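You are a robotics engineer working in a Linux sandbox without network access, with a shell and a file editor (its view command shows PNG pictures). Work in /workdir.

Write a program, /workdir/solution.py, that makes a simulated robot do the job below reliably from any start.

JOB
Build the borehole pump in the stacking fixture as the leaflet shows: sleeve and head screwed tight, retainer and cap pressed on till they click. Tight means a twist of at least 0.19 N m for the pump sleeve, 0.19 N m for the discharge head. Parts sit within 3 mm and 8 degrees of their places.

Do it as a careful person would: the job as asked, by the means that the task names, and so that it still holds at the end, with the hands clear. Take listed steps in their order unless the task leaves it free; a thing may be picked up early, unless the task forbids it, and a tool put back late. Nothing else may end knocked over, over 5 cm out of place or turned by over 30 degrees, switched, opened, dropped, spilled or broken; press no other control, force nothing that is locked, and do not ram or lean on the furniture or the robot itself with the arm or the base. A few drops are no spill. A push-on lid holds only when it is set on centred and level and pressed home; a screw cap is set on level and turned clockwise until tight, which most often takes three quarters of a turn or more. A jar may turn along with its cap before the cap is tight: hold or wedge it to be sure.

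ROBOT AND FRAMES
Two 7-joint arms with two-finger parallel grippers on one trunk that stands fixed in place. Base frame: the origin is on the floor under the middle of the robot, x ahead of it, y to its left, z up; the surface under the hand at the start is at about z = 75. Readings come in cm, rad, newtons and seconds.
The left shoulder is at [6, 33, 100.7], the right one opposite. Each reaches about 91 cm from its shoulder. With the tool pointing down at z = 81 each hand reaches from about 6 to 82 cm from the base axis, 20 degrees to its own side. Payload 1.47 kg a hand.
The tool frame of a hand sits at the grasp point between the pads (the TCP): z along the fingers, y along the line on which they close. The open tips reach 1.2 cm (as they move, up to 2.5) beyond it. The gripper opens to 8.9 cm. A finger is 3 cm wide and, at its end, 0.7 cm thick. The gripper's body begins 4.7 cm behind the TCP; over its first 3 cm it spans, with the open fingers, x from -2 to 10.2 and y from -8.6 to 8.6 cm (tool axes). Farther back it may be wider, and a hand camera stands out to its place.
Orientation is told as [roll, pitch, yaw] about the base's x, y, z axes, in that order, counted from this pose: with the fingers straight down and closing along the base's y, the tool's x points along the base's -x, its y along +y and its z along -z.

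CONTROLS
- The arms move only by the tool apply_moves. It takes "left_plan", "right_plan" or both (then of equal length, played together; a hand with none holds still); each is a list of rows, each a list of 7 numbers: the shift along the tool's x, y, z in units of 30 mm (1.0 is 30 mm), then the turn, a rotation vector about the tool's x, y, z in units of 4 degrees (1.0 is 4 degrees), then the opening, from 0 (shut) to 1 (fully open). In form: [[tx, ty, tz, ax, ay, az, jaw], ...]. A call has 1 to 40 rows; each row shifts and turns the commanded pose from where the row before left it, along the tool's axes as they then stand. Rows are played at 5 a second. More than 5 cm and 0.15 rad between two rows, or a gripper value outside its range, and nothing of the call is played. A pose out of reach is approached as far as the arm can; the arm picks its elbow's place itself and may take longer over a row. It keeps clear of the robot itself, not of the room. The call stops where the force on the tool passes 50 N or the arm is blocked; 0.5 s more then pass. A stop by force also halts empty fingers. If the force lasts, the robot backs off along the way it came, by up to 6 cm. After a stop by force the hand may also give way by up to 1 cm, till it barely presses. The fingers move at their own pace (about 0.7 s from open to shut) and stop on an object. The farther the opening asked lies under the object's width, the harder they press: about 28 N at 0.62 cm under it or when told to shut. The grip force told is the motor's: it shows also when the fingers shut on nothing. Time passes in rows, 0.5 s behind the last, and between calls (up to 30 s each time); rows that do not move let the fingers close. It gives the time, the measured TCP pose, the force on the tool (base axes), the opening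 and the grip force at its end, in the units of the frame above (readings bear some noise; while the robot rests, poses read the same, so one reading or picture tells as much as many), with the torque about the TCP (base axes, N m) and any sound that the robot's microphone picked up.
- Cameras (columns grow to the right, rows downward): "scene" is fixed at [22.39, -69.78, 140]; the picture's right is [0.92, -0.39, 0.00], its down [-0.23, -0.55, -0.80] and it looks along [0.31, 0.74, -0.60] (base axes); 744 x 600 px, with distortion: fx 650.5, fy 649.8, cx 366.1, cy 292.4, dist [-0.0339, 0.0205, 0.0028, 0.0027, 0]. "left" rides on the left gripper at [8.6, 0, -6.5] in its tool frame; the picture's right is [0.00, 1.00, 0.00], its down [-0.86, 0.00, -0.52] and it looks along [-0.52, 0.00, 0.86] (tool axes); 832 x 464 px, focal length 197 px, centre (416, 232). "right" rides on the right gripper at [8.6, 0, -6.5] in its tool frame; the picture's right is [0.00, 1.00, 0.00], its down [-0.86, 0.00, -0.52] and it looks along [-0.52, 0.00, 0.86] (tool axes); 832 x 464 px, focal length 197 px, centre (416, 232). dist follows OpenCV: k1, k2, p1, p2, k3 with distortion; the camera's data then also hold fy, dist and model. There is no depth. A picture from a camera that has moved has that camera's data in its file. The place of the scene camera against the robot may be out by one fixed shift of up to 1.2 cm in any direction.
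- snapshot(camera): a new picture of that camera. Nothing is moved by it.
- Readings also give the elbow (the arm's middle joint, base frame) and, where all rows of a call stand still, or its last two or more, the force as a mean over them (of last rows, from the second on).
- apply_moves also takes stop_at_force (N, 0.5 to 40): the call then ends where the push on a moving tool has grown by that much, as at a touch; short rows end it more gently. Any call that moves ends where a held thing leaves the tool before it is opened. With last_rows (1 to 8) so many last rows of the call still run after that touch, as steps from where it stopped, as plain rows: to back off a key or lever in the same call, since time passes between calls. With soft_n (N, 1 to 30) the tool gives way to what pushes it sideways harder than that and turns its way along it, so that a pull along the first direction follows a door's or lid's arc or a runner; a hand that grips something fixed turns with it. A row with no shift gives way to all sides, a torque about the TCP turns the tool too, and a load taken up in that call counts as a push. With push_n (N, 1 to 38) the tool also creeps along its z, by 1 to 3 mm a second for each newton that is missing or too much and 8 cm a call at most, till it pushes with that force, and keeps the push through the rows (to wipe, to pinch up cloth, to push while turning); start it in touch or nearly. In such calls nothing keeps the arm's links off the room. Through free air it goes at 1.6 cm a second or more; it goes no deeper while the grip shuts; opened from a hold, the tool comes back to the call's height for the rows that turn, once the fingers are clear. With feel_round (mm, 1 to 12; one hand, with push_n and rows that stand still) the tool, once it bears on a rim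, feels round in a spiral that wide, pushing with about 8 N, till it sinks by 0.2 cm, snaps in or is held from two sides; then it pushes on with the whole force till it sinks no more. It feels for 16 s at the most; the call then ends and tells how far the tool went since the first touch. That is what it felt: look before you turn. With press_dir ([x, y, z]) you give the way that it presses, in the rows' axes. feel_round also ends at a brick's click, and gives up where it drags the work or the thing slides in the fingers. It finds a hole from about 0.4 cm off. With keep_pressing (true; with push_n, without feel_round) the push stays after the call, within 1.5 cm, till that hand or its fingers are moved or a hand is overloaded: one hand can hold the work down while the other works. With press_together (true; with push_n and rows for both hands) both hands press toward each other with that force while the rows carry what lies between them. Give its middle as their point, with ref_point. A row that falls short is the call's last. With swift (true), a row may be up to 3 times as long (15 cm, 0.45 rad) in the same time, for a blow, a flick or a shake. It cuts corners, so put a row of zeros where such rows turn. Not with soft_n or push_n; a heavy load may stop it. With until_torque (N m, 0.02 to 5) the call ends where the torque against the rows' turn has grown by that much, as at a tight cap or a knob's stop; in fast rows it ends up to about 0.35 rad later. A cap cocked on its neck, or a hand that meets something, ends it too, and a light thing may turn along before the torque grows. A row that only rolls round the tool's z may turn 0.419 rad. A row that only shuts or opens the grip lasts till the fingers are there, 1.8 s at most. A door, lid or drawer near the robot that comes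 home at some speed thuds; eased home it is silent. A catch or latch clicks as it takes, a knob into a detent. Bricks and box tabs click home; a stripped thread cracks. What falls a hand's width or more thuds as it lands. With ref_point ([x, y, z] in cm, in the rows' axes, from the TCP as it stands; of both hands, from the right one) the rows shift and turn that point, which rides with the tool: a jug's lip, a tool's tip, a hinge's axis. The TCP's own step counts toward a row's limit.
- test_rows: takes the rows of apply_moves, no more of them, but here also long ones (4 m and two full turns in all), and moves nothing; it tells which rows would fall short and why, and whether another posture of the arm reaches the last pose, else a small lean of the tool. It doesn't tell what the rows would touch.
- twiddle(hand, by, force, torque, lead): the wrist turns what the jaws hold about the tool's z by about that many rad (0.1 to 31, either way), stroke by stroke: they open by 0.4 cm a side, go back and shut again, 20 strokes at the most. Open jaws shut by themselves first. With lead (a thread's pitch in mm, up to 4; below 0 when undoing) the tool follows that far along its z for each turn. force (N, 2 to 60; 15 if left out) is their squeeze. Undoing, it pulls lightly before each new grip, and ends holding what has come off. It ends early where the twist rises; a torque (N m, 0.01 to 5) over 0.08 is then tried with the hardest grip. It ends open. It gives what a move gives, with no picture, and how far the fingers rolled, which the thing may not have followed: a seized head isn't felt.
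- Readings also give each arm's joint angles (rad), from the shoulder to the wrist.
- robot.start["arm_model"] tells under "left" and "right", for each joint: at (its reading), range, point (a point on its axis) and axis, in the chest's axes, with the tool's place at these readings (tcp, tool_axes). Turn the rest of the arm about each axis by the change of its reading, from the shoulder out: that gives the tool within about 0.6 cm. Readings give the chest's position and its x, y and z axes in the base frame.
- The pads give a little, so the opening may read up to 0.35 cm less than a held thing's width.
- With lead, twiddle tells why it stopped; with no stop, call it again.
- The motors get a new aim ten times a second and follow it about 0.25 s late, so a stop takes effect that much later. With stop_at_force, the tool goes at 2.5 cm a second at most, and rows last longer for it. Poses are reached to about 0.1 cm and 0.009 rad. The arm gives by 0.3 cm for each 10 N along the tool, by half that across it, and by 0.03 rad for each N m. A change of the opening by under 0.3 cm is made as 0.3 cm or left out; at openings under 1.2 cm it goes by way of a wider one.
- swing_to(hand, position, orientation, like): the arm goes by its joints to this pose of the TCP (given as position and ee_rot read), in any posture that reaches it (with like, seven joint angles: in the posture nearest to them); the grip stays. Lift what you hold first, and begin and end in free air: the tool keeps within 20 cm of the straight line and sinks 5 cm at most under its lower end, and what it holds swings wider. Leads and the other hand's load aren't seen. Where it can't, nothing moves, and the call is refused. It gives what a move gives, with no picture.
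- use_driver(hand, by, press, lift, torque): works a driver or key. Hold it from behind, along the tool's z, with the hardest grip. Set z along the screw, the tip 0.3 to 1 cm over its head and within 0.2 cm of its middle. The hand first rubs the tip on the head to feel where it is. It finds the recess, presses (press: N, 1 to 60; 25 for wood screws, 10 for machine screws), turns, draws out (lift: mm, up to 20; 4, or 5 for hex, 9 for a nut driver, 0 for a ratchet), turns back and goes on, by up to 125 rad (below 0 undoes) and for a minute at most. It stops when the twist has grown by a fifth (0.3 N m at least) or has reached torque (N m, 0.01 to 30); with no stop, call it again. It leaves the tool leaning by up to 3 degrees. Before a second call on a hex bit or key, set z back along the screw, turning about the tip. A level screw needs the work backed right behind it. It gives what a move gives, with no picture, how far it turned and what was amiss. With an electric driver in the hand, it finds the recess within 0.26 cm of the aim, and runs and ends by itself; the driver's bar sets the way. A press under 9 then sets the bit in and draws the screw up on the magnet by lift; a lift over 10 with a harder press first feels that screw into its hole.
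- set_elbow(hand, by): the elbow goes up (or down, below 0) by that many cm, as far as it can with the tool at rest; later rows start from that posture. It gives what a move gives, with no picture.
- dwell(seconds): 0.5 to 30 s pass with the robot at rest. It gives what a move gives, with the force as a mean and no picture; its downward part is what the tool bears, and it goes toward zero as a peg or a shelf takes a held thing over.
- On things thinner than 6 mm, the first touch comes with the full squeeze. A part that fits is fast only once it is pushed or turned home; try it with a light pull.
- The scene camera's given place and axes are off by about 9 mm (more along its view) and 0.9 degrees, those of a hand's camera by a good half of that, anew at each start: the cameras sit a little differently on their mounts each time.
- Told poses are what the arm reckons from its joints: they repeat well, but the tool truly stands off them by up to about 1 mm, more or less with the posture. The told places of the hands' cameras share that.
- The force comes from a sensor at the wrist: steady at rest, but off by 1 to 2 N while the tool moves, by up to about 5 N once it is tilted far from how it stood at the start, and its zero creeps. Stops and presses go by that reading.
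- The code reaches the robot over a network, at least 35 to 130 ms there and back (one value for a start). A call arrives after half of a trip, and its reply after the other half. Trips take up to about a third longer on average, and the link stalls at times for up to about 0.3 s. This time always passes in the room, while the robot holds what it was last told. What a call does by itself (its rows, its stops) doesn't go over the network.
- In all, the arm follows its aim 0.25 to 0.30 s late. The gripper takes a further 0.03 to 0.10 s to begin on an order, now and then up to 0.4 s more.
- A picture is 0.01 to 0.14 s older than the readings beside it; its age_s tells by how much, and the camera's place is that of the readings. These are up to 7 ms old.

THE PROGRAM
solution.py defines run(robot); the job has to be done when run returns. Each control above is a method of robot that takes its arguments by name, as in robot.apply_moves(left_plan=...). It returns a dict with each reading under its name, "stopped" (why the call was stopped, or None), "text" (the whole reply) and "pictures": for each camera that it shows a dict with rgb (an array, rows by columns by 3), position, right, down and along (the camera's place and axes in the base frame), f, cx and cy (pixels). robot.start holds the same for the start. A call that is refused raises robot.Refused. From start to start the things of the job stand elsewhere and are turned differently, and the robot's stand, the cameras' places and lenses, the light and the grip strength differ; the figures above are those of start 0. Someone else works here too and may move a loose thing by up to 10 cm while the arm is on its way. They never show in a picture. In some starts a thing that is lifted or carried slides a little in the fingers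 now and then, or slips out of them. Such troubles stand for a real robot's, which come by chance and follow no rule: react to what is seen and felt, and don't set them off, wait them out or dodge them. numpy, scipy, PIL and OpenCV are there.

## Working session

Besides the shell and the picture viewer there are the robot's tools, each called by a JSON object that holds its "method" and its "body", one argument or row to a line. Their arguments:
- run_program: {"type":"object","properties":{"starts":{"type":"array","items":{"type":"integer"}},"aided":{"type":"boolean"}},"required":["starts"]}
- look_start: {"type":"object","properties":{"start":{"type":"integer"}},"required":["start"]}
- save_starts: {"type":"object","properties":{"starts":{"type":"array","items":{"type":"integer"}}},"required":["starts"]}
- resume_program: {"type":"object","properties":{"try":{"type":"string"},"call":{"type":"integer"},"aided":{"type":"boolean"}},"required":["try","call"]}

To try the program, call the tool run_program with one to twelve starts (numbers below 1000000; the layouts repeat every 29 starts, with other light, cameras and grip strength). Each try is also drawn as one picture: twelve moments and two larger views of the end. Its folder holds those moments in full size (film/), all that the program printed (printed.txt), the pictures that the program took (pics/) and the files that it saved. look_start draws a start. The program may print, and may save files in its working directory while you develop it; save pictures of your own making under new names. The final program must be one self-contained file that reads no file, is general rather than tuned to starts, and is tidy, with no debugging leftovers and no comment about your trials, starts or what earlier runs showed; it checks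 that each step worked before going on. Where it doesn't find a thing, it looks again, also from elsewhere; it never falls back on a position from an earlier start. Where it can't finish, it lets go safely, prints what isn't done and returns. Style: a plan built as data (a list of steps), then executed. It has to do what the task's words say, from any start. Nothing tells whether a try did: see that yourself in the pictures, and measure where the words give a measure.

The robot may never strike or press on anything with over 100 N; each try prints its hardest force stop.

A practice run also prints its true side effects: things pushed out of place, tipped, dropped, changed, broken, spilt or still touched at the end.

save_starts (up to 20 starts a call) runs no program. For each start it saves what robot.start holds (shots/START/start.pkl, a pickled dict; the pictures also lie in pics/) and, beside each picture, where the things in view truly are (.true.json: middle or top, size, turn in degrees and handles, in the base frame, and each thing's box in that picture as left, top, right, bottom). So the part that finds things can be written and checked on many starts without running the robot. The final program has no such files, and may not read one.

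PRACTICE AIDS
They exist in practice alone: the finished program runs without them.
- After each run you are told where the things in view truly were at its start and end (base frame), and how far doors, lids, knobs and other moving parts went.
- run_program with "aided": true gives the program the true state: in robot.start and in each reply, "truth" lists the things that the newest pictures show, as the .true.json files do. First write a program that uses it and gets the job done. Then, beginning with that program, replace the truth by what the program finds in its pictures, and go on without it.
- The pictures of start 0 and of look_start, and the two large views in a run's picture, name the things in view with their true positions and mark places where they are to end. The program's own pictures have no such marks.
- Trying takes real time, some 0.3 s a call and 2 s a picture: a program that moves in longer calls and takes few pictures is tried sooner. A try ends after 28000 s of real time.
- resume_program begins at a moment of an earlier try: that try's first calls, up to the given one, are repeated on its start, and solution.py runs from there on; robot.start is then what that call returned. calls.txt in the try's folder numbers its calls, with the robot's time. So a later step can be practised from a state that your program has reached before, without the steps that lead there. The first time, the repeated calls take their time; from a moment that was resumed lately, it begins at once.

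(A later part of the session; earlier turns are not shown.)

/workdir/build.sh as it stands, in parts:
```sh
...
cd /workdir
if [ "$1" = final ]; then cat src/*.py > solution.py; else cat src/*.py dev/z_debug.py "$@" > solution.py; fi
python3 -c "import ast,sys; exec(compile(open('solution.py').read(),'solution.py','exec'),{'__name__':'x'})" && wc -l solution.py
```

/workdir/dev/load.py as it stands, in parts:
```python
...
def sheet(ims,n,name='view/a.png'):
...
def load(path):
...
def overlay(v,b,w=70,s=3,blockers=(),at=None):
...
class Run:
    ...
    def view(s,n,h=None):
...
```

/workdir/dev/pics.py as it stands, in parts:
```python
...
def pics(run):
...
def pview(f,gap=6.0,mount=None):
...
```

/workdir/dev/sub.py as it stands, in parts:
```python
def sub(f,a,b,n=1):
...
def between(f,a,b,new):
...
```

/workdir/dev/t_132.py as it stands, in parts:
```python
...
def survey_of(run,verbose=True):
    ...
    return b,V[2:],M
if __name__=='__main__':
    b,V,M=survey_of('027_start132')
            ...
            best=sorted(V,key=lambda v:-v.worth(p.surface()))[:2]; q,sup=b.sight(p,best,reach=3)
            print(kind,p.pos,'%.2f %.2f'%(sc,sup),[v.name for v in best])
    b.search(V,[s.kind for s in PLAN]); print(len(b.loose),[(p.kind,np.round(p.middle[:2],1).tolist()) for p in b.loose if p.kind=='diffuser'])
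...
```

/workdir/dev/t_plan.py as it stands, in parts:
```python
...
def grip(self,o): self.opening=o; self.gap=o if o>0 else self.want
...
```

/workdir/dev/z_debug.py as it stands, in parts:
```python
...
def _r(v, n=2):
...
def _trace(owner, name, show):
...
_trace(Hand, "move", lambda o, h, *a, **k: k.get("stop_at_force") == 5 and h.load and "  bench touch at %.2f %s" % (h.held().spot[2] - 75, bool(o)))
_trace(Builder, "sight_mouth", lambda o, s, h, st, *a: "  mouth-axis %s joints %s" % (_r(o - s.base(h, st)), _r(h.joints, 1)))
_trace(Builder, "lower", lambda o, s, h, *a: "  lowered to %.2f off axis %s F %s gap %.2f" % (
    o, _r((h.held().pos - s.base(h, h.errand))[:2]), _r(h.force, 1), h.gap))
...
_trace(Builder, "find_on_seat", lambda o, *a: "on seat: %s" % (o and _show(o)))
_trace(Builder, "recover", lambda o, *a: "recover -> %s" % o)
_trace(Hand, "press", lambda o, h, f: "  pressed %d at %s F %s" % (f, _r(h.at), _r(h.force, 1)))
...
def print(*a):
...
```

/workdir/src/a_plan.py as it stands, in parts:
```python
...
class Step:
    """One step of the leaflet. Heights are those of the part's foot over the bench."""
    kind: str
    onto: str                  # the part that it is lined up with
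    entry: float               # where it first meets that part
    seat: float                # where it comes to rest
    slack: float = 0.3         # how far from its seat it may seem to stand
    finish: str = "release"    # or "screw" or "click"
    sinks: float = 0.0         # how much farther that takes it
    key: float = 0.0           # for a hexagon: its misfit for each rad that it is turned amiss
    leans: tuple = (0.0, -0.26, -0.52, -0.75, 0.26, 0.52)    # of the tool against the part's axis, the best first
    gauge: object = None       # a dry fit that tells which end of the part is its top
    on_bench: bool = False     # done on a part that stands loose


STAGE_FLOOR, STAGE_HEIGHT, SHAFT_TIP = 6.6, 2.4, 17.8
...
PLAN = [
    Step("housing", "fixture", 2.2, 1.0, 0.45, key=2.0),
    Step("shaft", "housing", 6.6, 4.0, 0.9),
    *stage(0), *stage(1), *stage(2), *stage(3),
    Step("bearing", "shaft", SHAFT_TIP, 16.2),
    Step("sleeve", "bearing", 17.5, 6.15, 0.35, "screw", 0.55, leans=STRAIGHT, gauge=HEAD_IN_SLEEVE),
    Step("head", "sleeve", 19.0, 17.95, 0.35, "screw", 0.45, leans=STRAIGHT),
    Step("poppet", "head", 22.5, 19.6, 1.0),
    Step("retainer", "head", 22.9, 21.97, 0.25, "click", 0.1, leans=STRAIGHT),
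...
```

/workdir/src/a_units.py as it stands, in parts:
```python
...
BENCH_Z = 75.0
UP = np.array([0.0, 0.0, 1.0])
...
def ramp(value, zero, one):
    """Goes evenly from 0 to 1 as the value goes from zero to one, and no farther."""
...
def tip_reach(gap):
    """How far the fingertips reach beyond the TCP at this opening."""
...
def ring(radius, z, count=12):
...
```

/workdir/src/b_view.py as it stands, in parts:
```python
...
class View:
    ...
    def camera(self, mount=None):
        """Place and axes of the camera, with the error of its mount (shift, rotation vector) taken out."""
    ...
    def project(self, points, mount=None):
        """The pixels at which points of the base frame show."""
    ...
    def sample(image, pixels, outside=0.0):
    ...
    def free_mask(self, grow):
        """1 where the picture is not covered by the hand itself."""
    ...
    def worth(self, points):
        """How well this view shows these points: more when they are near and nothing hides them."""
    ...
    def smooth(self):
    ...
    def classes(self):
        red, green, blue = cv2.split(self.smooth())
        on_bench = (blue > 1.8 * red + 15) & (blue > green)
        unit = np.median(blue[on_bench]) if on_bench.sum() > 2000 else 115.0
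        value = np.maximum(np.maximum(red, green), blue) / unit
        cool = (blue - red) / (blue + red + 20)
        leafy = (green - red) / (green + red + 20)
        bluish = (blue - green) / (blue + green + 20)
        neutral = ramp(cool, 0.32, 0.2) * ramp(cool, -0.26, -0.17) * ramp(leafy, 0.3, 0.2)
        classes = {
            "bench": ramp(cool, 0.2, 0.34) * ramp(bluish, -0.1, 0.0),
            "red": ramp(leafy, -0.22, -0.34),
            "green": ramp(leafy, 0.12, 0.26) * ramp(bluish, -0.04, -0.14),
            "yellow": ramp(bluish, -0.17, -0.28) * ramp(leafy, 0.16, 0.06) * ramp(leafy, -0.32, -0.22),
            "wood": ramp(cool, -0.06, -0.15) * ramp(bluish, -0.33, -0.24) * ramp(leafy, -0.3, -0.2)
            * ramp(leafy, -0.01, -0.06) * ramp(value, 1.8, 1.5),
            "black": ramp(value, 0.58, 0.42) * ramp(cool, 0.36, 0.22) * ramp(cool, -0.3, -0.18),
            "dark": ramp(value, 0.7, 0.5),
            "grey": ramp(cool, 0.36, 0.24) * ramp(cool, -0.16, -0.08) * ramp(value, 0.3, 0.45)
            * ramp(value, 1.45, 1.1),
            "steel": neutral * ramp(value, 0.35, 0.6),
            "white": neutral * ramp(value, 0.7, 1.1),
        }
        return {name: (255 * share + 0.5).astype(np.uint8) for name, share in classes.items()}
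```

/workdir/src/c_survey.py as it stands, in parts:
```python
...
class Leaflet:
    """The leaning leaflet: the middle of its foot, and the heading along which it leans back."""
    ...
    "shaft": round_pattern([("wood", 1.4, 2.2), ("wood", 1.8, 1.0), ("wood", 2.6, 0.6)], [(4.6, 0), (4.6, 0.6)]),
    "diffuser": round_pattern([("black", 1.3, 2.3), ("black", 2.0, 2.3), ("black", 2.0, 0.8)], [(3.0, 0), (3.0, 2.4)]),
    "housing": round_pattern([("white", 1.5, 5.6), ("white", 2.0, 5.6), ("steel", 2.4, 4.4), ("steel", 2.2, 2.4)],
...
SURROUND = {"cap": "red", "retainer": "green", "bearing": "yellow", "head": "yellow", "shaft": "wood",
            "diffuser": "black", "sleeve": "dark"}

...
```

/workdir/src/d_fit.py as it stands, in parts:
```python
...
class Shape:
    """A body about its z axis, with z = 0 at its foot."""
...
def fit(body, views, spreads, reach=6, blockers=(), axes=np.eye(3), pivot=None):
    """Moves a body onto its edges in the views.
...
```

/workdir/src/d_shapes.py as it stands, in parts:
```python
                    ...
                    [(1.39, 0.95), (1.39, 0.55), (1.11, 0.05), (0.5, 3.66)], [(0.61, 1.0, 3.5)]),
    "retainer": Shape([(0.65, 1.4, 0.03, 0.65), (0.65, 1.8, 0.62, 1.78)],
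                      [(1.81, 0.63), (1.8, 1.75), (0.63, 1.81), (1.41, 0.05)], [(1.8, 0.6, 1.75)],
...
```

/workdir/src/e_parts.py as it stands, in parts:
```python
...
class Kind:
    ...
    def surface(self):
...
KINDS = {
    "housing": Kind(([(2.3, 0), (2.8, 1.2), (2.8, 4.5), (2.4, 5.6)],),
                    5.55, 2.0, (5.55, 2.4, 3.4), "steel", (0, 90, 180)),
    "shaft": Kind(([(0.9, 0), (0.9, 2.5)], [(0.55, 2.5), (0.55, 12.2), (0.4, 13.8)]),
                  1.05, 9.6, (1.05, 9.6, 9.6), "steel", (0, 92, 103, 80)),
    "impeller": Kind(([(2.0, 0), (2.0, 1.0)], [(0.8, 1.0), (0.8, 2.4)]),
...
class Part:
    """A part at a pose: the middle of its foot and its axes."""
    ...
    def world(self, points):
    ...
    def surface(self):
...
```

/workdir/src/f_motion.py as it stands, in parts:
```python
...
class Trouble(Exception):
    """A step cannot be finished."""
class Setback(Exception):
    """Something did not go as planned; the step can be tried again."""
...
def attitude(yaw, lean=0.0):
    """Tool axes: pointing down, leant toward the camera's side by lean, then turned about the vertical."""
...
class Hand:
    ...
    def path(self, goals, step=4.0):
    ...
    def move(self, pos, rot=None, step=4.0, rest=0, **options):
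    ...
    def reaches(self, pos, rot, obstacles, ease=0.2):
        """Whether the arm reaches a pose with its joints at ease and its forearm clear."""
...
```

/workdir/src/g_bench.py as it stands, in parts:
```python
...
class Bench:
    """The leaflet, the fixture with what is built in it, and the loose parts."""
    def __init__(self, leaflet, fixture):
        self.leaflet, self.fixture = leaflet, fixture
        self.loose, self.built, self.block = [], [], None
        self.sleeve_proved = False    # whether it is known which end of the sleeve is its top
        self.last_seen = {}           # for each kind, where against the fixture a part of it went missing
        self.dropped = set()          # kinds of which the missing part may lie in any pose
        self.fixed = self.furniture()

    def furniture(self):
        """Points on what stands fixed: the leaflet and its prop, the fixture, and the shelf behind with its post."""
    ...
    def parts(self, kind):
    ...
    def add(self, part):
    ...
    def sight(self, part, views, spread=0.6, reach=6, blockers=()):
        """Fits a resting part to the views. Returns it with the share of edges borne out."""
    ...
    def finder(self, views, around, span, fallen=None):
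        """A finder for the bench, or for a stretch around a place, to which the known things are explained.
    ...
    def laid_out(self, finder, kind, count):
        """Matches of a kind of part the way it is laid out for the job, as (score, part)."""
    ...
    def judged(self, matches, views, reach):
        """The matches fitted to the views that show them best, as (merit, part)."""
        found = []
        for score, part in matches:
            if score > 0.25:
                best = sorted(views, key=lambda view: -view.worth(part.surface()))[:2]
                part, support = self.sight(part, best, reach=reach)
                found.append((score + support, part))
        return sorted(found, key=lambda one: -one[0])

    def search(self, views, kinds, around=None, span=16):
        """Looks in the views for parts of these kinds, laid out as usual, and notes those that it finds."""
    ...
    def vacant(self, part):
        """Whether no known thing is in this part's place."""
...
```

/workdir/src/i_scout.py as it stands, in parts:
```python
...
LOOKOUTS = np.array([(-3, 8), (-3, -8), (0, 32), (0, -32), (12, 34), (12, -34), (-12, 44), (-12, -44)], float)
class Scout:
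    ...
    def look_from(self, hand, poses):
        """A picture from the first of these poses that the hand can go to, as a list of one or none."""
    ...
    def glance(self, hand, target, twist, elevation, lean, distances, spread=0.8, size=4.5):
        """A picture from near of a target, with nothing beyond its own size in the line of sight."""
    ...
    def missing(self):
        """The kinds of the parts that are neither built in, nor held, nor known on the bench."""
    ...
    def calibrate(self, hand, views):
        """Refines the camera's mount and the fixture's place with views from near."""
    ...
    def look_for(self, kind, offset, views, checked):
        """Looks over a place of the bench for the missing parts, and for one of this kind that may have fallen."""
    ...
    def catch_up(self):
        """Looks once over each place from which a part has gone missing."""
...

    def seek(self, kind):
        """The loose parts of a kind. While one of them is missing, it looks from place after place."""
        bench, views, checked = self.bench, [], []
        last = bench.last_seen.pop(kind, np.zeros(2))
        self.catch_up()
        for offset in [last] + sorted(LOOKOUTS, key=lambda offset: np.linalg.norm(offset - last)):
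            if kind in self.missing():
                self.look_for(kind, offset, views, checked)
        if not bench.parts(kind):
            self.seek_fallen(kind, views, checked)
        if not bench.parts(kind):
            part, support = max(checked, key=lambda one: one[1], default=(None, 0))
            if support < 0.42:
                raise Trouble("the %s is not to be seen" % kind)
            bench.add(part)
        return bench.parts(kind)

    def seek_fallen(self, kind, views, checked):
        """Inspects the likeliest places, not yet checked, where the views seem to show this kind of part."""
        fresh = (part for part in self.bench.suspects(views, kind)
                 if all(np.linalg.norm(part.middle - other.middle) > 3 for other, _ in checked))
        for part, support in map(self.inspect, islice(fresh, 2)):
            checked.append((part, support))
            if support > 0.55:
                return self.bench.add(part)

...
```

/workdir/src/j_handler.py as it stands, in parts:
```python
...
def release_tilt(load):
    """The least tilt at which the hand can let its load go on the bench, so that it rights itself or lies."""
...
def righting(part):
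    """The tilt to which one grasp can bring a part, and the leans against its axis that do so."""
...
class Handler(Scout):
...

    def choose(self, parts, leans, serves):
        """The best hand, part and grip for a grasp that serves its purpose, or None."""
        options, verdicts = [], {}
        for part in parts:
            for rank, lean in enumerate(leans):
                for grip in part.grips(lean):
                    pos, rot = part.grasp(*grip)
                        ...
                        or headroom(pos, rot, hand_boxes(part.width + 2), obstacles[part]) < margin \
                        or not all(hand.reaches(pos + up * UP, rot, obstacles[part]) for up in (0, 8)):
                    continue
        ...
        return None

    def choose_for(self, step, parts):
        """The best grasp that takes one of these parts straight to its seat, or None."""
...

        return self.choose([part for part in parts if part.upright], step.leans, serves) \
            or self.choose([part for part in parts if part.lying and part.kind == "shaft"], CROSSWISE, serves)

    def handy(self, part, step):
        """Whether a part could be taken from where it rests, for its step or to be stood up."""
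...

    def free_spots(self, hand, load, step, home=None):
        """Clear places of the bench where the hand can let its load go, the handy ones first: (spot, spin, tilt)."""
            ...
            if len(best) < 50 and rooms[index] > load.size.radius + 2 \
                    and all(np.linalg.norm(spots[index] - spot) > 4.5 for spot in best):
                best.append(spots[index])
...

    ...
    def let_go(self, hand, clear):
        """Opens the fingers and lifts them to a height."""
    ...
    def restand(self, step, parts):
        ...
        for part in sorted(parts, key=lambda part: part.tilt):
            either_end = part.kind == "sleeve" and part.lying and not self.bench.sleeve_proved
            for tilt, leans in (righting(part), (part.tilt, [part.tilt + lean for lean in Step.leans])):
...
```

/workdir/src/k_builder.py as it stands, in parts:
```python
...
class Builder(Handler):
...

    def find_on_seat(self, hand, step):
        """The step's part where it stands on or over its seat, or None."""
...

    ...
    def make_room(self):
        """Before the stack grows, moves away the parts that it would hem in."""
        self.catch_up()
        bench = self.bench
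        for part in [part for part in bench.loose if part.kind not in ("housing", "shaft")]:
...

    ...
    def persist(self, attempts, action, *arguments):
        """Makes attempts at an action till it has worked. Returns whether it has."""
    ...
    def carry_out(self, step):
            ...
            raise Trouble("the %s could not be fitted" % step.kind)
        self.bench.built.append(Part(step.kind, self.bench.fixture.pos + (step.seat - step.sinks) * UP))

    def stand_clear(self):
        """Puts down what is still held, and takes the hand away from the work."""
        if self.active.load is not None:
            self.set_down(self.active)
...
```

View /workdir/view/a.png

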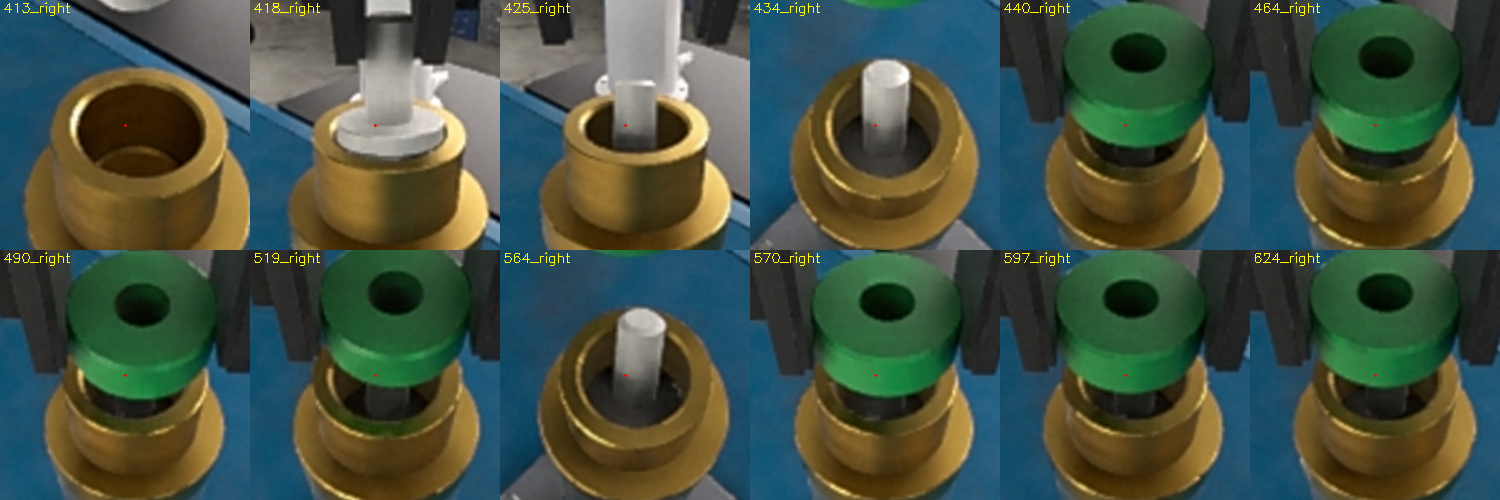

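```bash
cd /workdir; cat > dev/t_stem.py <<'E'
exec(open('/workdir/dev/t_132.py').read().split("if __name__")[0])
def tip_of(v,axis):
    head=Part('head',np.r_[axis[:2],75+17.5]); head,hs=fit(head,[v],(0.1,0.1,0.05,0,0,0),4)
    g=Part('poppet',np.r_[head.pos[:2],head.pos[2]+2.15])
    p,s=fit(g,[v],(0.03,0.03,0.03,0.08,0.08,0),6,[head])
    return p.world(3.7*UP)-head.pos,s,hs,p,head
if __name__=='__main__':
    ims=[]
    fs=pics('027_start131'); M=np.zeros(6)
    V=[pview(f,8.9,M) for f in fs[:12] if f.endswith('right')]
    ax,_=calibrate(M,Part('fixture',np.array([43,0,75.])),V[:3]); ax,s=calibrate(M,ax,V[1:6]); print(M,ax.pos,s)
    for f in fs:
        if os.path.basename(f).split('_')[0] in ('425','434','564','694','1839'):
            v=pview(f,3.6,M); t,s,hs,p,h=tip_of(v,ax.pos); print(v.name,t,'%.2f %.2f'%(s,hs)); ims.append(overlay(v,p,35,4,[h],p.world(3*UP)))
    for r in sorted(glob.glob('runs/02[348]_*')):
        R=Run(os.path.basename(r)); i=[k for k,l in enumerate(R.log) if 'BUILT poppet' in l][0]; j=[k for k,l in enumerate(R.log) if 'BUILT retainer' in l][0]
        n=[int(l[1:].split()[0]) for l in R.log[i:j] if 'mouth-axis' in l][0]; v=R.view(n); t,s,hs,p,h=tip_of(v,R.axis[v.hand])
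        print(r[5:],t,'%.2f %.2f'%(s,hs),[l.split('lowered to ')[1].split(' F')[0].replace('off axis ','') for l in R.log[i:j] if 'lowered' in l])
        if len(ims)<10: ims.append(overlay(v,p,35,4,[h],p.world(3*UP)))
    sheet(ims,5)
E
python3 dev/t_stem.py
```

```text
[ 0.354 -0.054 -0.143 -0.004  0.006 -0.007] [43.034  0.05  75.   ] 0.8570815049701643
425_right [-0.63  -0.627  5.809] 1.00 0.78
434_right [ 0.009 -0.019  5.842] 0.69 0.80
564_right [0.015 0.029 5.84 ] 0.66 0.76
694_right [0.04  0.025 5.839] 0.69 0.78
1839_right [-0.155 -0.015  5.84 ] 0.62 0.81
023_start33 [-0.113  0.067  5.854] 0.68 0.84 ['23.01 [0.04, -0.02]', '22.03 [0.06, 0.07]']
023_start38 [-0.075  0.074  5.842] 0.83 0.88 ['23.02 [0.02, -0.08]', '21.98 [-0.01, 0.05]']
023_start45 [-0.065 -0.072  5.867] 0.84 0.89 ['21.97 [0.03, 0.02]']
023_start57 [-0.091 -0.056  5.861] 0.68 0.83 ['22.08 [-0.09, 0.05]']
023_start59 [-0.092  0.018  5.862] 0.69 0.85 ['21.97 [0.02, -0.04]']
023_start60 [-0.08  -0.152  5.849] 0.67 0.73 ['22.05 [0.04, 0.0]']
023_start61 [-0.021  0.19   5.843] 0.60 0.74 ['22.93 [0.01, 0.02]', '21.99 [0.0, 0.01]']
023_start63 [-0.095  0.117  5.846] 0.68 0.85 ['22.95 [0.09, 0.03]', '22.09 [0.08, -0.05]']
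023_start64 [-0.133 -0.065  5.85 ] 0.71 0.81 ['21.91 [0.01, -0.09]']
023_start66 [-0.128 -0.128  5.84 ] 0.67 0.81 ['22.23 [-0.01, 0.02]', '22.03 [-0.01, -0.05]']
024_start58 [-0.116 -0.132  5.85 ] 0.87 0.89 ['23.07 [-0.0, 0.07]', '21.98 [-0.03, -0.02]']
024_start65 [-0.09  -0.096  5.854] 0.75 0.84 ['22.01 [0.06, -0.04]']
024_start68 [0.073 0.04  5.855] 0.75 0.87 ['22.30 [0.02, -0.01]', '22.27 [-0.07, -0.04]', '22.35 [-0.05, 0.1]', '22.03 [0.02, -0.0]']
024_start69 [0.009 0.042 5.851] 0.69 0.90 ['23.03 [-0.01, 0.01]', '22.08 [0.06, -0.05]']
024_start70 [-0.092 -0.036  5.853] 0.73 0.75 ['22.01 [0.03, -0.0]']
024_start71 [-0.187 -0.064  5.84 ] 0.70 0.84 ['23.00 [-0.05, -0.1]', '22.21 [-0.1, -0.13]']
024_start72 [-0.112 -0.08   5.852] 0.74 0.89 ['22.99 [0.04, -0.02]', '22.01 [-0.01, -0.06]']
024_start73 [-0.125 -0.096  5.851] 0.81 0.85 ['21.97 [-0.02, 0.04]']
024_start75 [-0.09   0.083  5.858] 0.78 0.89 ['22.17 [0.01, 0.01]']
024_start76 [-0.107 -0.094  5.846] 0.79 0.89 ['22.03 [0.01, 0.01]']
028_start126 [-0.077 -0.147  5.854] 0.87 0.85 ['21.98 [0.01, -0.05]']
028_start132 [-0.058 -0.082  5.856] 0.82 0.89 ['23.04 [0.04, 0.04]', '22.01 [-0.02, -0.05]']
```

View /workdir/view/a.png

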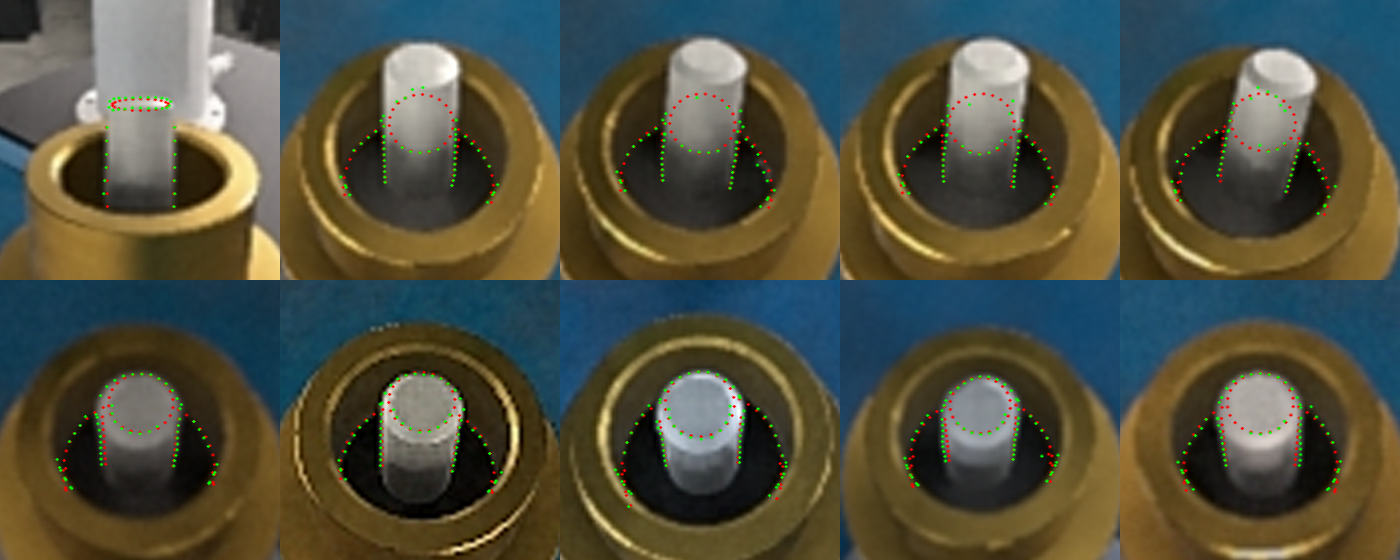

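```bash
cd /workdir
grep -h "choose .* poppet" runs/02[2348]_*/log.txt | grep -o "lean [-0-9.]*" | sort | uniq -c
cat > dev/t_survey.py <<'E'
exec(open('/workdir/dev/t_132.py').read().split("if __name__")[0])
import collections
part,of=int(sys.argv[1]),int(sys.argv[2]); out=[]
cache='/workdir/dev/surveys%d.pkl'%part; C=pickle.load(open(cache,'rb')) if os.path.exists(cache) else {}
def truth(s):
    T={}
    for f in glob.glob(f'/workdir/shots/{s}/pics/*.true.json'):
        for t in json.load(open(f))['things']: T[(t['name'],tuple(t['centre']))]=t
    return [(t['name'].split()[-1],np.array(t['centre'])) for t in T.values()]
for r in sorted(glob.glob('/workdir/runs/02[2-9]_*')+glob.glob('/workdir/runs/03*'))[part::of]:
    r=os.path.basename(r); s=int(r.split('start')[1]); fs=pics(r)
    if r not in C:
        b,V,M=survey_of(r); C[r]=(b.leaflet.foot,b.leaflet.yaw,b.fixture.pos,M); pickle.dump(C,open(cache,'wb'))
    foot,yaw,F,M=C[r]; b=Bench(Leaflet(foot,yaw),Part('fixture',F)); V=[pview(f,8.9,M[f.split('_')[-1]]) for f in fs[2:6]]
    T=truth(s%29); kinds=[st.kind for st in PLAN]; finder=b.finder(V,None,0)
    for kind in set(kinds):
        for sc,p in b.laid_out(finder,kind,kinds.count(kind)+2):
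            if sc<0.2: continue
            best=sorted(V,key=lambda v:-v.worth(p.surface()))[:2]; q,sup=b.sight(p,best,reach=3)
            d,k=min((np.linalg.norm((c-q.middle)[:2]),k) for k,c in T)
            out.append((r,kind,sc,sup,any(k==kind and np.linalg.norm((c-q.middle)[:2])<1.2 for k,c in T),k if d<4 else '-'))
    for k,c in T:
        if k=='diffuser':
            for v in V:
                px=v.project(np.r_[c[:2],75]+ring(1.6,2.3)); red,g,bl=cv2.split(v.smooth()); ob=(bl>1.8*red+15)&(bl>g)
                if v.sample(v.free_mask(4),px).min()>0.9 and np.linalg.norm(v.camera()[0][:2]-c[:2])<30: out.append((r,'glare',v.sample(v.smooth(),px).mean(0).max()/np.median(bl[ob]),0,None,''))
pickle.dump(out,open('/tmp/merits%d.pkl'%part,'wb'))
E
cat > dev/t_survey_show.py <<'E'
import pickle,numpy as np
O=sum((pickle.load(open('/tmp/merits%d.pkl'%i,'rb')) for i in (0,1)),[]); n=len({o[0] for o in O}); print(n,'runs')
for k in sorted({o[1] for o in O}):
    if k=='glare': print('glare',np.round(np.percentile([o[2] for o in O if o[1]==k],[50,90,97,99,100]),2)); continue
    t=sorted([o for o in O if o[1]==k and o[4]],key=lambda o:o[2]+o[3]); f=sorted([o for o in O if o[1]==k and not o[4]],key=lambda o:-o[2]-o[3])
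    print('%-9s n%d low:'%(k,len(t)),' '.join('%s %.2f+%.2f'%(o[0].split('start')[1],o[2],o[3]) for o in t[:3]),'| false:',' '.join('%s(%s) %.2f+%.2f'%(o[0].split('start')[1],o[5],o[2],o[3]) for o in f[:3]))
E
(OMP_NUM_THREADS=1 python3 dev/t_survey.py 0 2 & OMP_NUM_THREADS=1 python3 dev/t_survey.py 1 2; wait); python3 dev/t_survey_show.py
```

```text
      8 lean -0.26
      1 lean -0.52
      1 lean -1.31
     24 lean 0.00
      1 lean 0.52
      1 lean 0.84
      8 lean 1.87
62 runs
bearing   n62 low: 68 0.67+0.63 114 0.70+0.65 107 0.70+0.67 | false: 118(head) 0.52+0.56 66(head) 0.58+0.48 60(head) 0.59+0.47
cap       n62 low: 120 0.94+0.64 33 0.95+0.70 66 0.96+0.73 | false: 
diffuser  n243 low: 58 0.26+0.32 126 0.23+0.36 72 0.32+0.38 | false: 115(head) 0.22+0.54 113(diffuser) 0.31+0.44 127(-) 0.25+0.45
glare [0.38 0.58 0.66 0.76 0.88]
head      n62 low: 59 0.54+0.80 115 0.70+0.64 70 0.73+0.64 | false: 60(bearing) 0.65+0.33 38(bearing) 0.50+0.44 57(bearing) 0.56+0.38
housing   n62 low: 133 0.57+0.73 75 0.58+0.81 61 0.72+0.68 | false: 113(-) 0.74+0.36 58(-) 0.72+0.34 68(-) 0.69+0.35
impeller  n245 low: 68 0.66+0.61 70 0.78+0.53 126 0.53+0.80 | false: 47(poppet) 0.74+0.45 63(poppet) 0.77+0.41 113(poppet) 0.77+0.38
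poppet    n62 low: 71 0.84+0.65 118 0.89+0.63 60 0.85+0.67 | false: 119(-) 0.80+0.47 57(-) 0.82+0.40 133(-) 0.78+0.43
retainer  n62 low: 107 0.90+0.66 121 0.91+0.68 61 0.94+0.73 | false: 
shaft     n62 low: 125 0.82+0.70 57 0.85+0.68 133 0.82+0.72 | false: 72(shaft) 0.36+0.45 122(diffuser) 0.50+0.30 59(head) 0.48+0.25
sleeve    n62 low: 134 0.86+0.55 125 0.89+0.52 38 0.90+0.55 | false: 65(-) 0.82+0.35 127(-) 0.81+0.29 59(-) 0.74+0.35
```

```bash
cd /workdir; cat dev/sub.py; python3 - <<'E'
exec(open('/workdir/dev/sub.py').read())
sub('src/b_view.py','''            "black": ramp(value, 0.58, 0.42) * ramp(cool, 0.36, 0.22) * ramp(cool, -0.3, -0.18),
''','''            "black": ramp(value, 0.58, 0.42) * untinted,
            "dull": ramp(value, 1.1, 0.85) * untinted,    # black with the lamp's glare on it
''')
sub('src/b_view.py','''        classes = {
''','''        untinted = ramp(cool, 0.36, 0.22) * ramp(cool, -0.3, -0.18)
        classes = {
''')
sub('src/c_survey.py','''[("black", 1.3, 2.3), ("black", 2.0, 2.3), ("black", 2.0, 0.8)]''','''[("dull", 1.3, 2.3), ("dull", 2.0, 2.3), ("dull", 2.0, 0.8)]''')
sub('src/c_survey.py','''"diffuser": "black", "sleeve"''','''"diffuser": "dull", "sleeve"''')
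sub('dev/t_survey.py',"            d,k=min(","            if not b.vacant(q): continue\n            d,k=min(")
sub('dev/t_survey.py',"k if d<4 else '-'","k if d<4 else str(np.round((q.middle-F)[:2]).astype(int))")
E
(OMP_NUM_THREADS=1 python3 dev/t_survey.py 0 2 & OMP_NUM_THREADS=1 python3 dev/t_survey.py 1 2; wait); python3 dev/t_survey_show.py
```

```text
def sub(f,a,b,n=1):
    f='/workdir/'+f; s=open(f).read(); assert s.count(a)>=1,(f,a); open(f,'w').write(s.replace(a,b) if n==0 else s.replace(a,b,n))
def between(f,a,b,new):
    f='/workdir/'+f; s=open(f).read(); i=s.index(a); j=s.index(b,i+1) if b else len(s); open(f,'w').write(s[:i]+new+s[j:])
62 runs
bearing   n62 low: 68 0.67+0.63 114 0.70+0.65 107 0.70+0.67 | false: 118(head) 0.52+0.56 66(head) 0.58+0.48 60(head) 0.59+0.47
cap       n62 low: 120 0.94+0.64 33 0.95+0.70 66 0.96+0.73 | false: 
diffuser  n248 low: 107 0.78+0.66 111 0.94+0.57 111 0.90+0.62 | false: 119(housing) 0.48+0.62 106(housing) 0.51+0.49 116(housing) 0.45+0.55
glare [0.38 0.58 0.66 0.76 0.88]
head      n62 low: 59 0.54+0.80 115 0.70+0.64 70 0.73+0.64 | false: 60(bearing) 0.65+0.33 38(bearing) 0.50+0.44 57(bearing) 0.56+0.38
housing   n62 low: 133 0.57+0.73 75 0.58+0.81 61 0.72+0.68 | false: 113([-20 -19]) 0.74+0.36 58([ 22 -37]) 0.72+0.34 68([-17 -15]) 0.69+0.35
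impeller  n245 low: 68 0.66+0.61 70 0.78+0.53 126 0.53+0.80 | false: 47(poppet) 0.74+0.45 63(poppet) 0.77+0.41 113(poppet) 0.77+0.38
poppet    n62 low: 71 0.84+0.65 118 0.89+0.63 60 0.85+0.67 | false: 115([ 17 -19]) 0.79+0.41 109(impeller) 0.63+0.55 60(impeller) 0.71+0.45
retainer  n62 low: 107 0.90+0.66 121 0.91+0.68 61 0.94+0.73 | false: 
shaft     n62 low: 125 0.82+0.70 57 0.85+0.68 133 0.82+0.72 | false: 122(diffuser) 0.50+0.30 59(head) 0.48+0.25 122(diffuser) 0.42+0.28
sleeve    n62 low: 134 0.86+0.55 125 0.89+0.52 38 0.90+0.55 | false: 65([12 -6]) 0.82+0.35 127([-20 -20]) 0.81+0.29 59([13  3]) 0.74+0.35
```

```bash
cd /workdir; python3 - <<'E'
import pickle,collections
O=sum((pickle.load(open('/tmp/merits%d.pkl'%i,'rb')) for i in (0,1)),[])
c=collections.Counter(o[0] for o in O if o[1]=='impeller' and o[4])
print([(r,n) for r,n in c.items() if n!=4])
E
grep -h "search 1[0-9]" -A3 runs/02[2348]_*/log.txt | grep -c "search 1"; for r in runs/02[2348]_*; do python3 - $r <<'E'
import sys,re
for l in open(sys.argv[1]+'/log.txt'):
    if 'search 16' in l:
        n=l.count("('")
        if n<16: print(sys.argv[1],n,{k:l.count(k) for k in ('impeller','diffuser')})
        break
E
done
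```

```text
[('024_start58', 2), ('026_start122', 3)]
32
runs/022_start33 15 {'impeller': 4, 'diffuser': 3}
runs/022_start36 15 {'impeller': 4, 'diffuser': 3}
runs/022_start48 15 {'impeller': 4, 'diffuser': 3}
runs/023_start33 15 {'impeller': 4, 'diffuser': 3}
runs/024_start58 12 {'impeller': 2, 'diffuser': 2}
runs/024_start71 15 {'impeller': 4, 'diffuser': 3}
runs/024_start72 13 {'impeller': 4, 'diffuser': 1}
runs/028_start126 14 {'impeller': 4, 'diffuser': 2}
```

```bash
cd /workdir; python3 - <<'E'
exec(open('/workdir/dev/t_132.py').read().split("if __name__")[0])
def truth(s):
    T={}
    for f in glob.glob(f'/workdir/shots/{s}/pics/*.true.json'):
        for t in json.load(open(f))['things']: T[(t['name'],tuple(t['centre']))]=t
    return [(t['name'].split()[-1],np.array(t['centre'])) for t in T.values()]
ims=[]
for r in ('024_start58','026_start122'):
    b,V,M=survey_of(r); finder=b.finder(V,None,0); print(r,b.fixture.pos,[ (v.name,np.round(v.tool_pos)) for v in V])
    L=b.laid_out(finder,'impeller',8)
    for sc,p in L:
        best=sorted(V,key=lambda v:-v.worth(p.surface()))[:2]; q,sup=b.sight(p,best,reach=3); print('  ',np.round(q.pos[:2],1),'%.2f %.2f'%(sc,sup))
    print([np.round(c[:2],1).tolist() for k,c in truth(int(r.split('start')[1])%29) if k=='impeller'])
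    b.search(V,[s.kind for s in PLAN]); print(len(b.loose))
E
```

```text
024_start58 [52.942 10.112 75.   ] [('008_left', array([ 53.,  36., 103.])), ('010_left', array([ 44.,  18., 103.])), ('016_right', array([ 53., -16., 103.])), ('018_right', array([ 44.,   2., 103.]))]
   [35.2 27.3] 0.70 0.71
   [56.8 -8.5] 0.68 0.31
   [48.5 42.1] 0.62 0.87
   [29.2 57.2] 0.55 0.24
   [29.2 29.8] 0.47 0.34
   [ 78.8 -28.9] 0.46 0.43
   [38.3 39.9] 0.43 0.80
   [30.1 65.9] 0.43 0.22
[[34.5, 18.3], [48.6, 42.1], [35.3, 27.2], [38.3, 39.9]]
14
026_start122 [52.857 -0.065 75.   ] [('007_left', array([ 53.,  26., 103.])), ('009_left', array([ 43.,   8., 103.])), ('013_right', array([ 53., -25., 103.])), ('016_right', array([ 43.,  -8., 103.]))]
   [59.4 36.2] 0.77 0.85
   [73.5 24.1] 0.73 0.80
   [45.9 30.4] 0.72 0.85
   [ 52.8 -41.9] 0.66 0.32
   [29.2 47. ] 0.61 0.18
   [29.  20.5] 0.53 0.26
   [30.  55.1] 0.53 0.23
   [29.  -0.1] 0.50 0.30
[[59.6, 36.3], [73.7, 24.2], [46.1, 30.6], [60.8, 9.0]]
16
```

```bash
cd /workdir; python3 - <<'E'
exec(open('/workdir/dev/sub.py').read())
# finder
sub('src/g_bench.py','found.append((score + support, part))','found.append((score + support + max(0.0, support - 0.65), part))')
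between('src/i_scout.py','    def seek(self, kind):','    def seek_fallen(','''    def scour(self, kind):
        """Looks from place after place while a part of a kind is missing. Returns the doubtful finds."""
        views, checked, last = [], [], self.bench.last_seen.pop(kind, np.zeros(2))
        self.catch_up()
        for offset in [last] + sorted(LOOKOUTS, key=lambda offset: np.linalg.norm(offset - last)):
            if kind in self.missing():
                self.look_for(kind, offset, views, checked)
        if kind in self.missing():
            self.seek_fallen(kind, views, checked)
        return checked

    def seek(self, kind):
        """The loose parts of a kind."""
        doubtful = self.scour(kind)
        if not self.bench.parts(kind):
            part, support = max(doubtful, key=lambda one: one[1], default=(None, 0))
            if support < 0.42:
                raise Trouble("the %s is not to be seen" % kind)
            self.bench.add(part)
        return self.bench.parts(kind)

''')
sub('src/k_builder.py','''        """Before the stack grows, moves away the parts that it would hem in."""
        self.catch_up()
''','''        """Before the stack grows, finds all the parts and moves away those that it would hem in."""
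        for kind in sorted(set(self.missing())):
            self.scour(kind)
''')
# places to stand parts
sub('src/g_bench.py','''        self.fixed = self.furniture()''','''        self.shunned = []             # places from which a part had to be moved
        self.fixed = self.furniture()''')
sub('src/j_handler.py','def choose(self, parts, leans, serves):','def choose(self, parts, leans, serves, ease=0.2):')
sub('src/j_handler.py','hand.reaches(pos + up * UP, rot, obstacles[part]) for up','hand.reaches(pos + up * UP, rot, obstacles[part], ease) for up')
sub('src/j_handler.py','def choose_for(self, step, parts):','def choose_for(self, step, parts, ease=0.2):')
sub('src/j_handler.py','step.leans, serves) \\','step.leans, serves, ease) \\')
sub('src/j_handler.py','CROSSWISE, serves)','CROSSWISE, serves, ease)')
between('src/j_handler.py','    def handy(','    def free_spots(','''    def handy(self, part, step, ease=0.23):
        """Whether a part could be taken from where it rests with reach to spare, for its step or to be stood up."""
        if part.upright or part.kind == "shaft":
            return self.choose_for(step, [part], ease) is not None
        tilt, leans = righting(part)
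        return self.choose([part], leans, lambda hand, load: release_tilt(load) < tilt + 0.1, ease) is not None

''')
sub('src/j_handler.py','> 4.5 for spot in best):','> 4.5 for spot in best + self.bench.shunned):')
sub('src/j_handler.py','''            either_end = part.kind''','''            self.bench.shunned += [part.spot] * part.upright
            either_end = part.kind''')
# poppet
sub('src/a_plan.py','''    on_bench: bool = False     # done on a part that stands loose
''','''    on_bench: bool = False     # done on a part that stands loose
    wobbles: bool = False      # its stem can stay leaning when it is on its seat
''')
sub('src/a_plan.py','Step("poppet", "head", 22.5, 19.6, 1.0),','Step("poppet", "head", 22.5, 19.6, 1.0, leans=(0.0, -0.26, 0.26), wobbles=True),')
sub('src/d_shapes.py','''    "retainer": Shape(''','''    "stem tip": Shape([(0, 0.6, -2.7, -0.1)], [(0.5, 0.0), (0.61, -0.1)]),
    "retainer": Shape(''')
sub('src/k_builder.py','''    def find_on_seat(''','''    def sight_stem(self, hand, step):
        """Where the axis of the stack passes the tip of the seated part's stem, and how far off it the tip stands."""
        built, height = self.bench.last(step.onto), self.bench.last(step.kind).top
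        views = self.glance(hand, np.r_[self.axis[hand][:2], height], np.pi, 1.3, -0.2, (13, 16, 19), 1.6)
        if not views:
            raise Setback("the %s cannot be looked at" % step.kind)
        around = Part(built.kind, np.r_[self.axis[hand][:2], built.pos[2]])
        middle = np.r_[fit(around, views, (0.1, 0.1, 0.05, 0, 0, 0), 4)[0].pos[:2], height]
        return middle, fit(Part("stem tip", middle), views, (0.6, 0.6, 0, 0, 0, 0), 14)[0].pos - middle

    def straighten(self, step):
        """Checks that a seated part stands straight. If it leans, the fingers pinch its stem to the middle."""
        hand, width = self.active, KINDS[step.kind].width
        middle, off = self.sight_stem(hand, step)
        if np.linalg.norm(off) < 0.2:
            return
        hand.opening = width + 3
        pos, obstacles = np.r_[middle[:2], BENCH_Z + step.entry + 0.2 + tip_reach(width)], self.obstacles(hand)
        rots = [attitude(np.arctan2(off[1], off[0]) + side * np.pi / 2 + aside)
                for aside in (0, 0.35, -0.35, 0.7, -0.7) for side in (1, -1)]
        if self.look_from(hand, ((pos + 2 * UP, rot) for rot in rots if hand.reaches(pos, rot, obstacles))):
            hand.move(hand.pos + pos + 2 * UP - hand.at)
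            if not hand.move(hand.pos - 2 * UP, step=0.3, rest=1, stop_at_force=6):
                hand.grip(0)
            self.let_go(hand, middle[2] + 1.5)
        raise Setback("the %s leans on its seat" % step.kind)

    def find_on_seat(''')
sub('src/k_builder.py','''(step.seat - step.sinks) * UP))

''','''(step.seat - step.sinks) * UP))
        if step.wobbles:
            self.persist(5, self.straighten, step)

''')
sub('dev/z_debug.py','_trace(Builder, "recover"','_trace(Builder, "sight_stem", lambda o, s, h, st: "  stem middle-axis %s off %s" % (_r(o[0] - s.axis[h]), _r(o[1])))\n_trace(Builder, "recover"')
s=open('dev/t_stem.py').read()
i=s.index("    g=Part('poppet'"); j=s.index("if __name__")
s=s[:i]+"""    m=np.r_[head.pos[:2],75+23.3]; p,s=fit(Part('stem tip',m),[v],(0.6,0.6,0,0,0,0),14)
    return p.pos-m,s,hs,p,head
"""+s[j:].replace('p.world(3*UP)','p.pos')
open('dev/t_stem.py','w').write(s)
E
python3 dev/t_stem.py | cut -c1-60; cat dev/plan_all.sh; sed -n 1,60p dev/t_plan.py
```

```text
#!/bin/bash
cd /workdir; export OMP_NUM_THREADS=1
timeout 560 python3 dev/t_plan.py $(seq 0 2 28) > /tmp/p0.txt 2>&1 & timeout 560 python3 dev/t_plan.py $(seq 1 2 27) > /tmp/p1.txt 2>&1; wait
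grep -A12 Traceback /tmp/p0.txt /tmp/p1.txt -h | tail -8
cat /tmp/p0.txt /tmp/p1.txt | grep '^[0-9]' | sort -n | sed -E 's/(imp|dif)[LR](-34)? //g; s/(hou|sha|bea|pop|ret|cap)[LR] //g' | cut -c1-260
exec(open('/workdir/dev/fake.py').read())
def play(self,poses,**o):
    assert len(poses)
    for p,r in poses[::3]:
        if self.chain.solve(p,r,0.02) is None: BAD.append(p.round(0).tolist()); break
    ROWS[0]+=len(poses)
    self.pos,self.rot=poses[-1]; self.at,self.at_rot=poses[-1]
    if self.load is not None and self.held().spot[2]<75: self.pos=self.at=self.at+(75-self.held().spot[2])*UP
Hand.play=play; Hand.raise_elbow=lambda s:None
def grip(self,o): self.opening=o; self.gap=o if o>0 else self.want
Hand.grip=grip
J=Builder
J.look=lambda s,h:None; J.confirm=lambda *a,**k:None; J.check_load=lambda *a:None; Bench.refresh=lambda *a:None
J.sight_mouth=lambda s,h,st,v:s.base(h,st)+st.entry*UP
foot_angle=lambda *a:0.3; bore_angle=lambda *a:0.2
fit=lambda b,*a,**k:(b,1); borne_out=lambda *a:True
J.screw=J.click=J.release
J.height_of_load=lambda s,h:h.errand.seat-0.3*FLIP*h.errand.on_bench
_pick=J.pick
def pick(s,st,h,p,g):
    lean=g[1]; h.want=p.width; MSG.append(f'{p.kind[:3]}{h.name[0].upper()}'+(f'{np.degrees(lean):.0f}' if lean else '')+(f'/{g[2]}' if g[2] else '')); _pick(s,st,h,p,g)
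J.pick=pick
_sd=J.set_down
def sd(s,h,*a): _sd(s,h,*a); MSG.append('v%d,%d'%tuple((s.bench.loose[-1].spot-s.bench.fixture.pos)[:2])); return 0.0
J.set_down=sd
_van=J.glance
def van(*a):
    o=_van(*a)
    if not o: MSG.append('(novantage)')
    return o
J.glance=van
_low=J.lower
J.lower=lambda s,h,st:_low(s,h,st[:-1]+[(np.r_[st[-1][0][:2],75+h.errand.seat],0.12)])
FLIP=1
_pr=print
def print(*a,**k):
    if str(a[0]).startswith('Setback'): MSG.append('<%s>'%a[0])
    else: _pr(*a,**k)
def plan(s):
    global MSG,BAD,ROWS
    j=job_of(s); j.active=j.hands[0]; MSG=[]; BAD=[]; ROWS=[0]; t0=time.time()
    for k in j.missing(): MSG.append('no-'+k)
    J.seek=lambda s,k:s.bench.parts(k)
    try:
        for st in PLAN:
            if j.bench.parts(st.kind): j.carry_out(st)
            else: j.bench.built.append(Part(st.kind,j.bench.fixture.pos+st.seat*UP))
        j.park(j.active)
    except (Trouble,Setback) as e: MSG.append('!!! '+str(e))
    print(s,' '.join(MSG),BAD[:2] or '',ROWS[0],'%.0fs'%(time.time()-t0),flush=True)
    return j
if __name__=='__main__':
    for s in (map(int,sys.argv[1:]) if len(sys.argv)>1 else range(29)): plan(s)  File "/workdir/dev/t_stem.py", line 6
    if __name__")[0])
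               ^
SyntaxError: unterminated string literal (detected at line 6)
```

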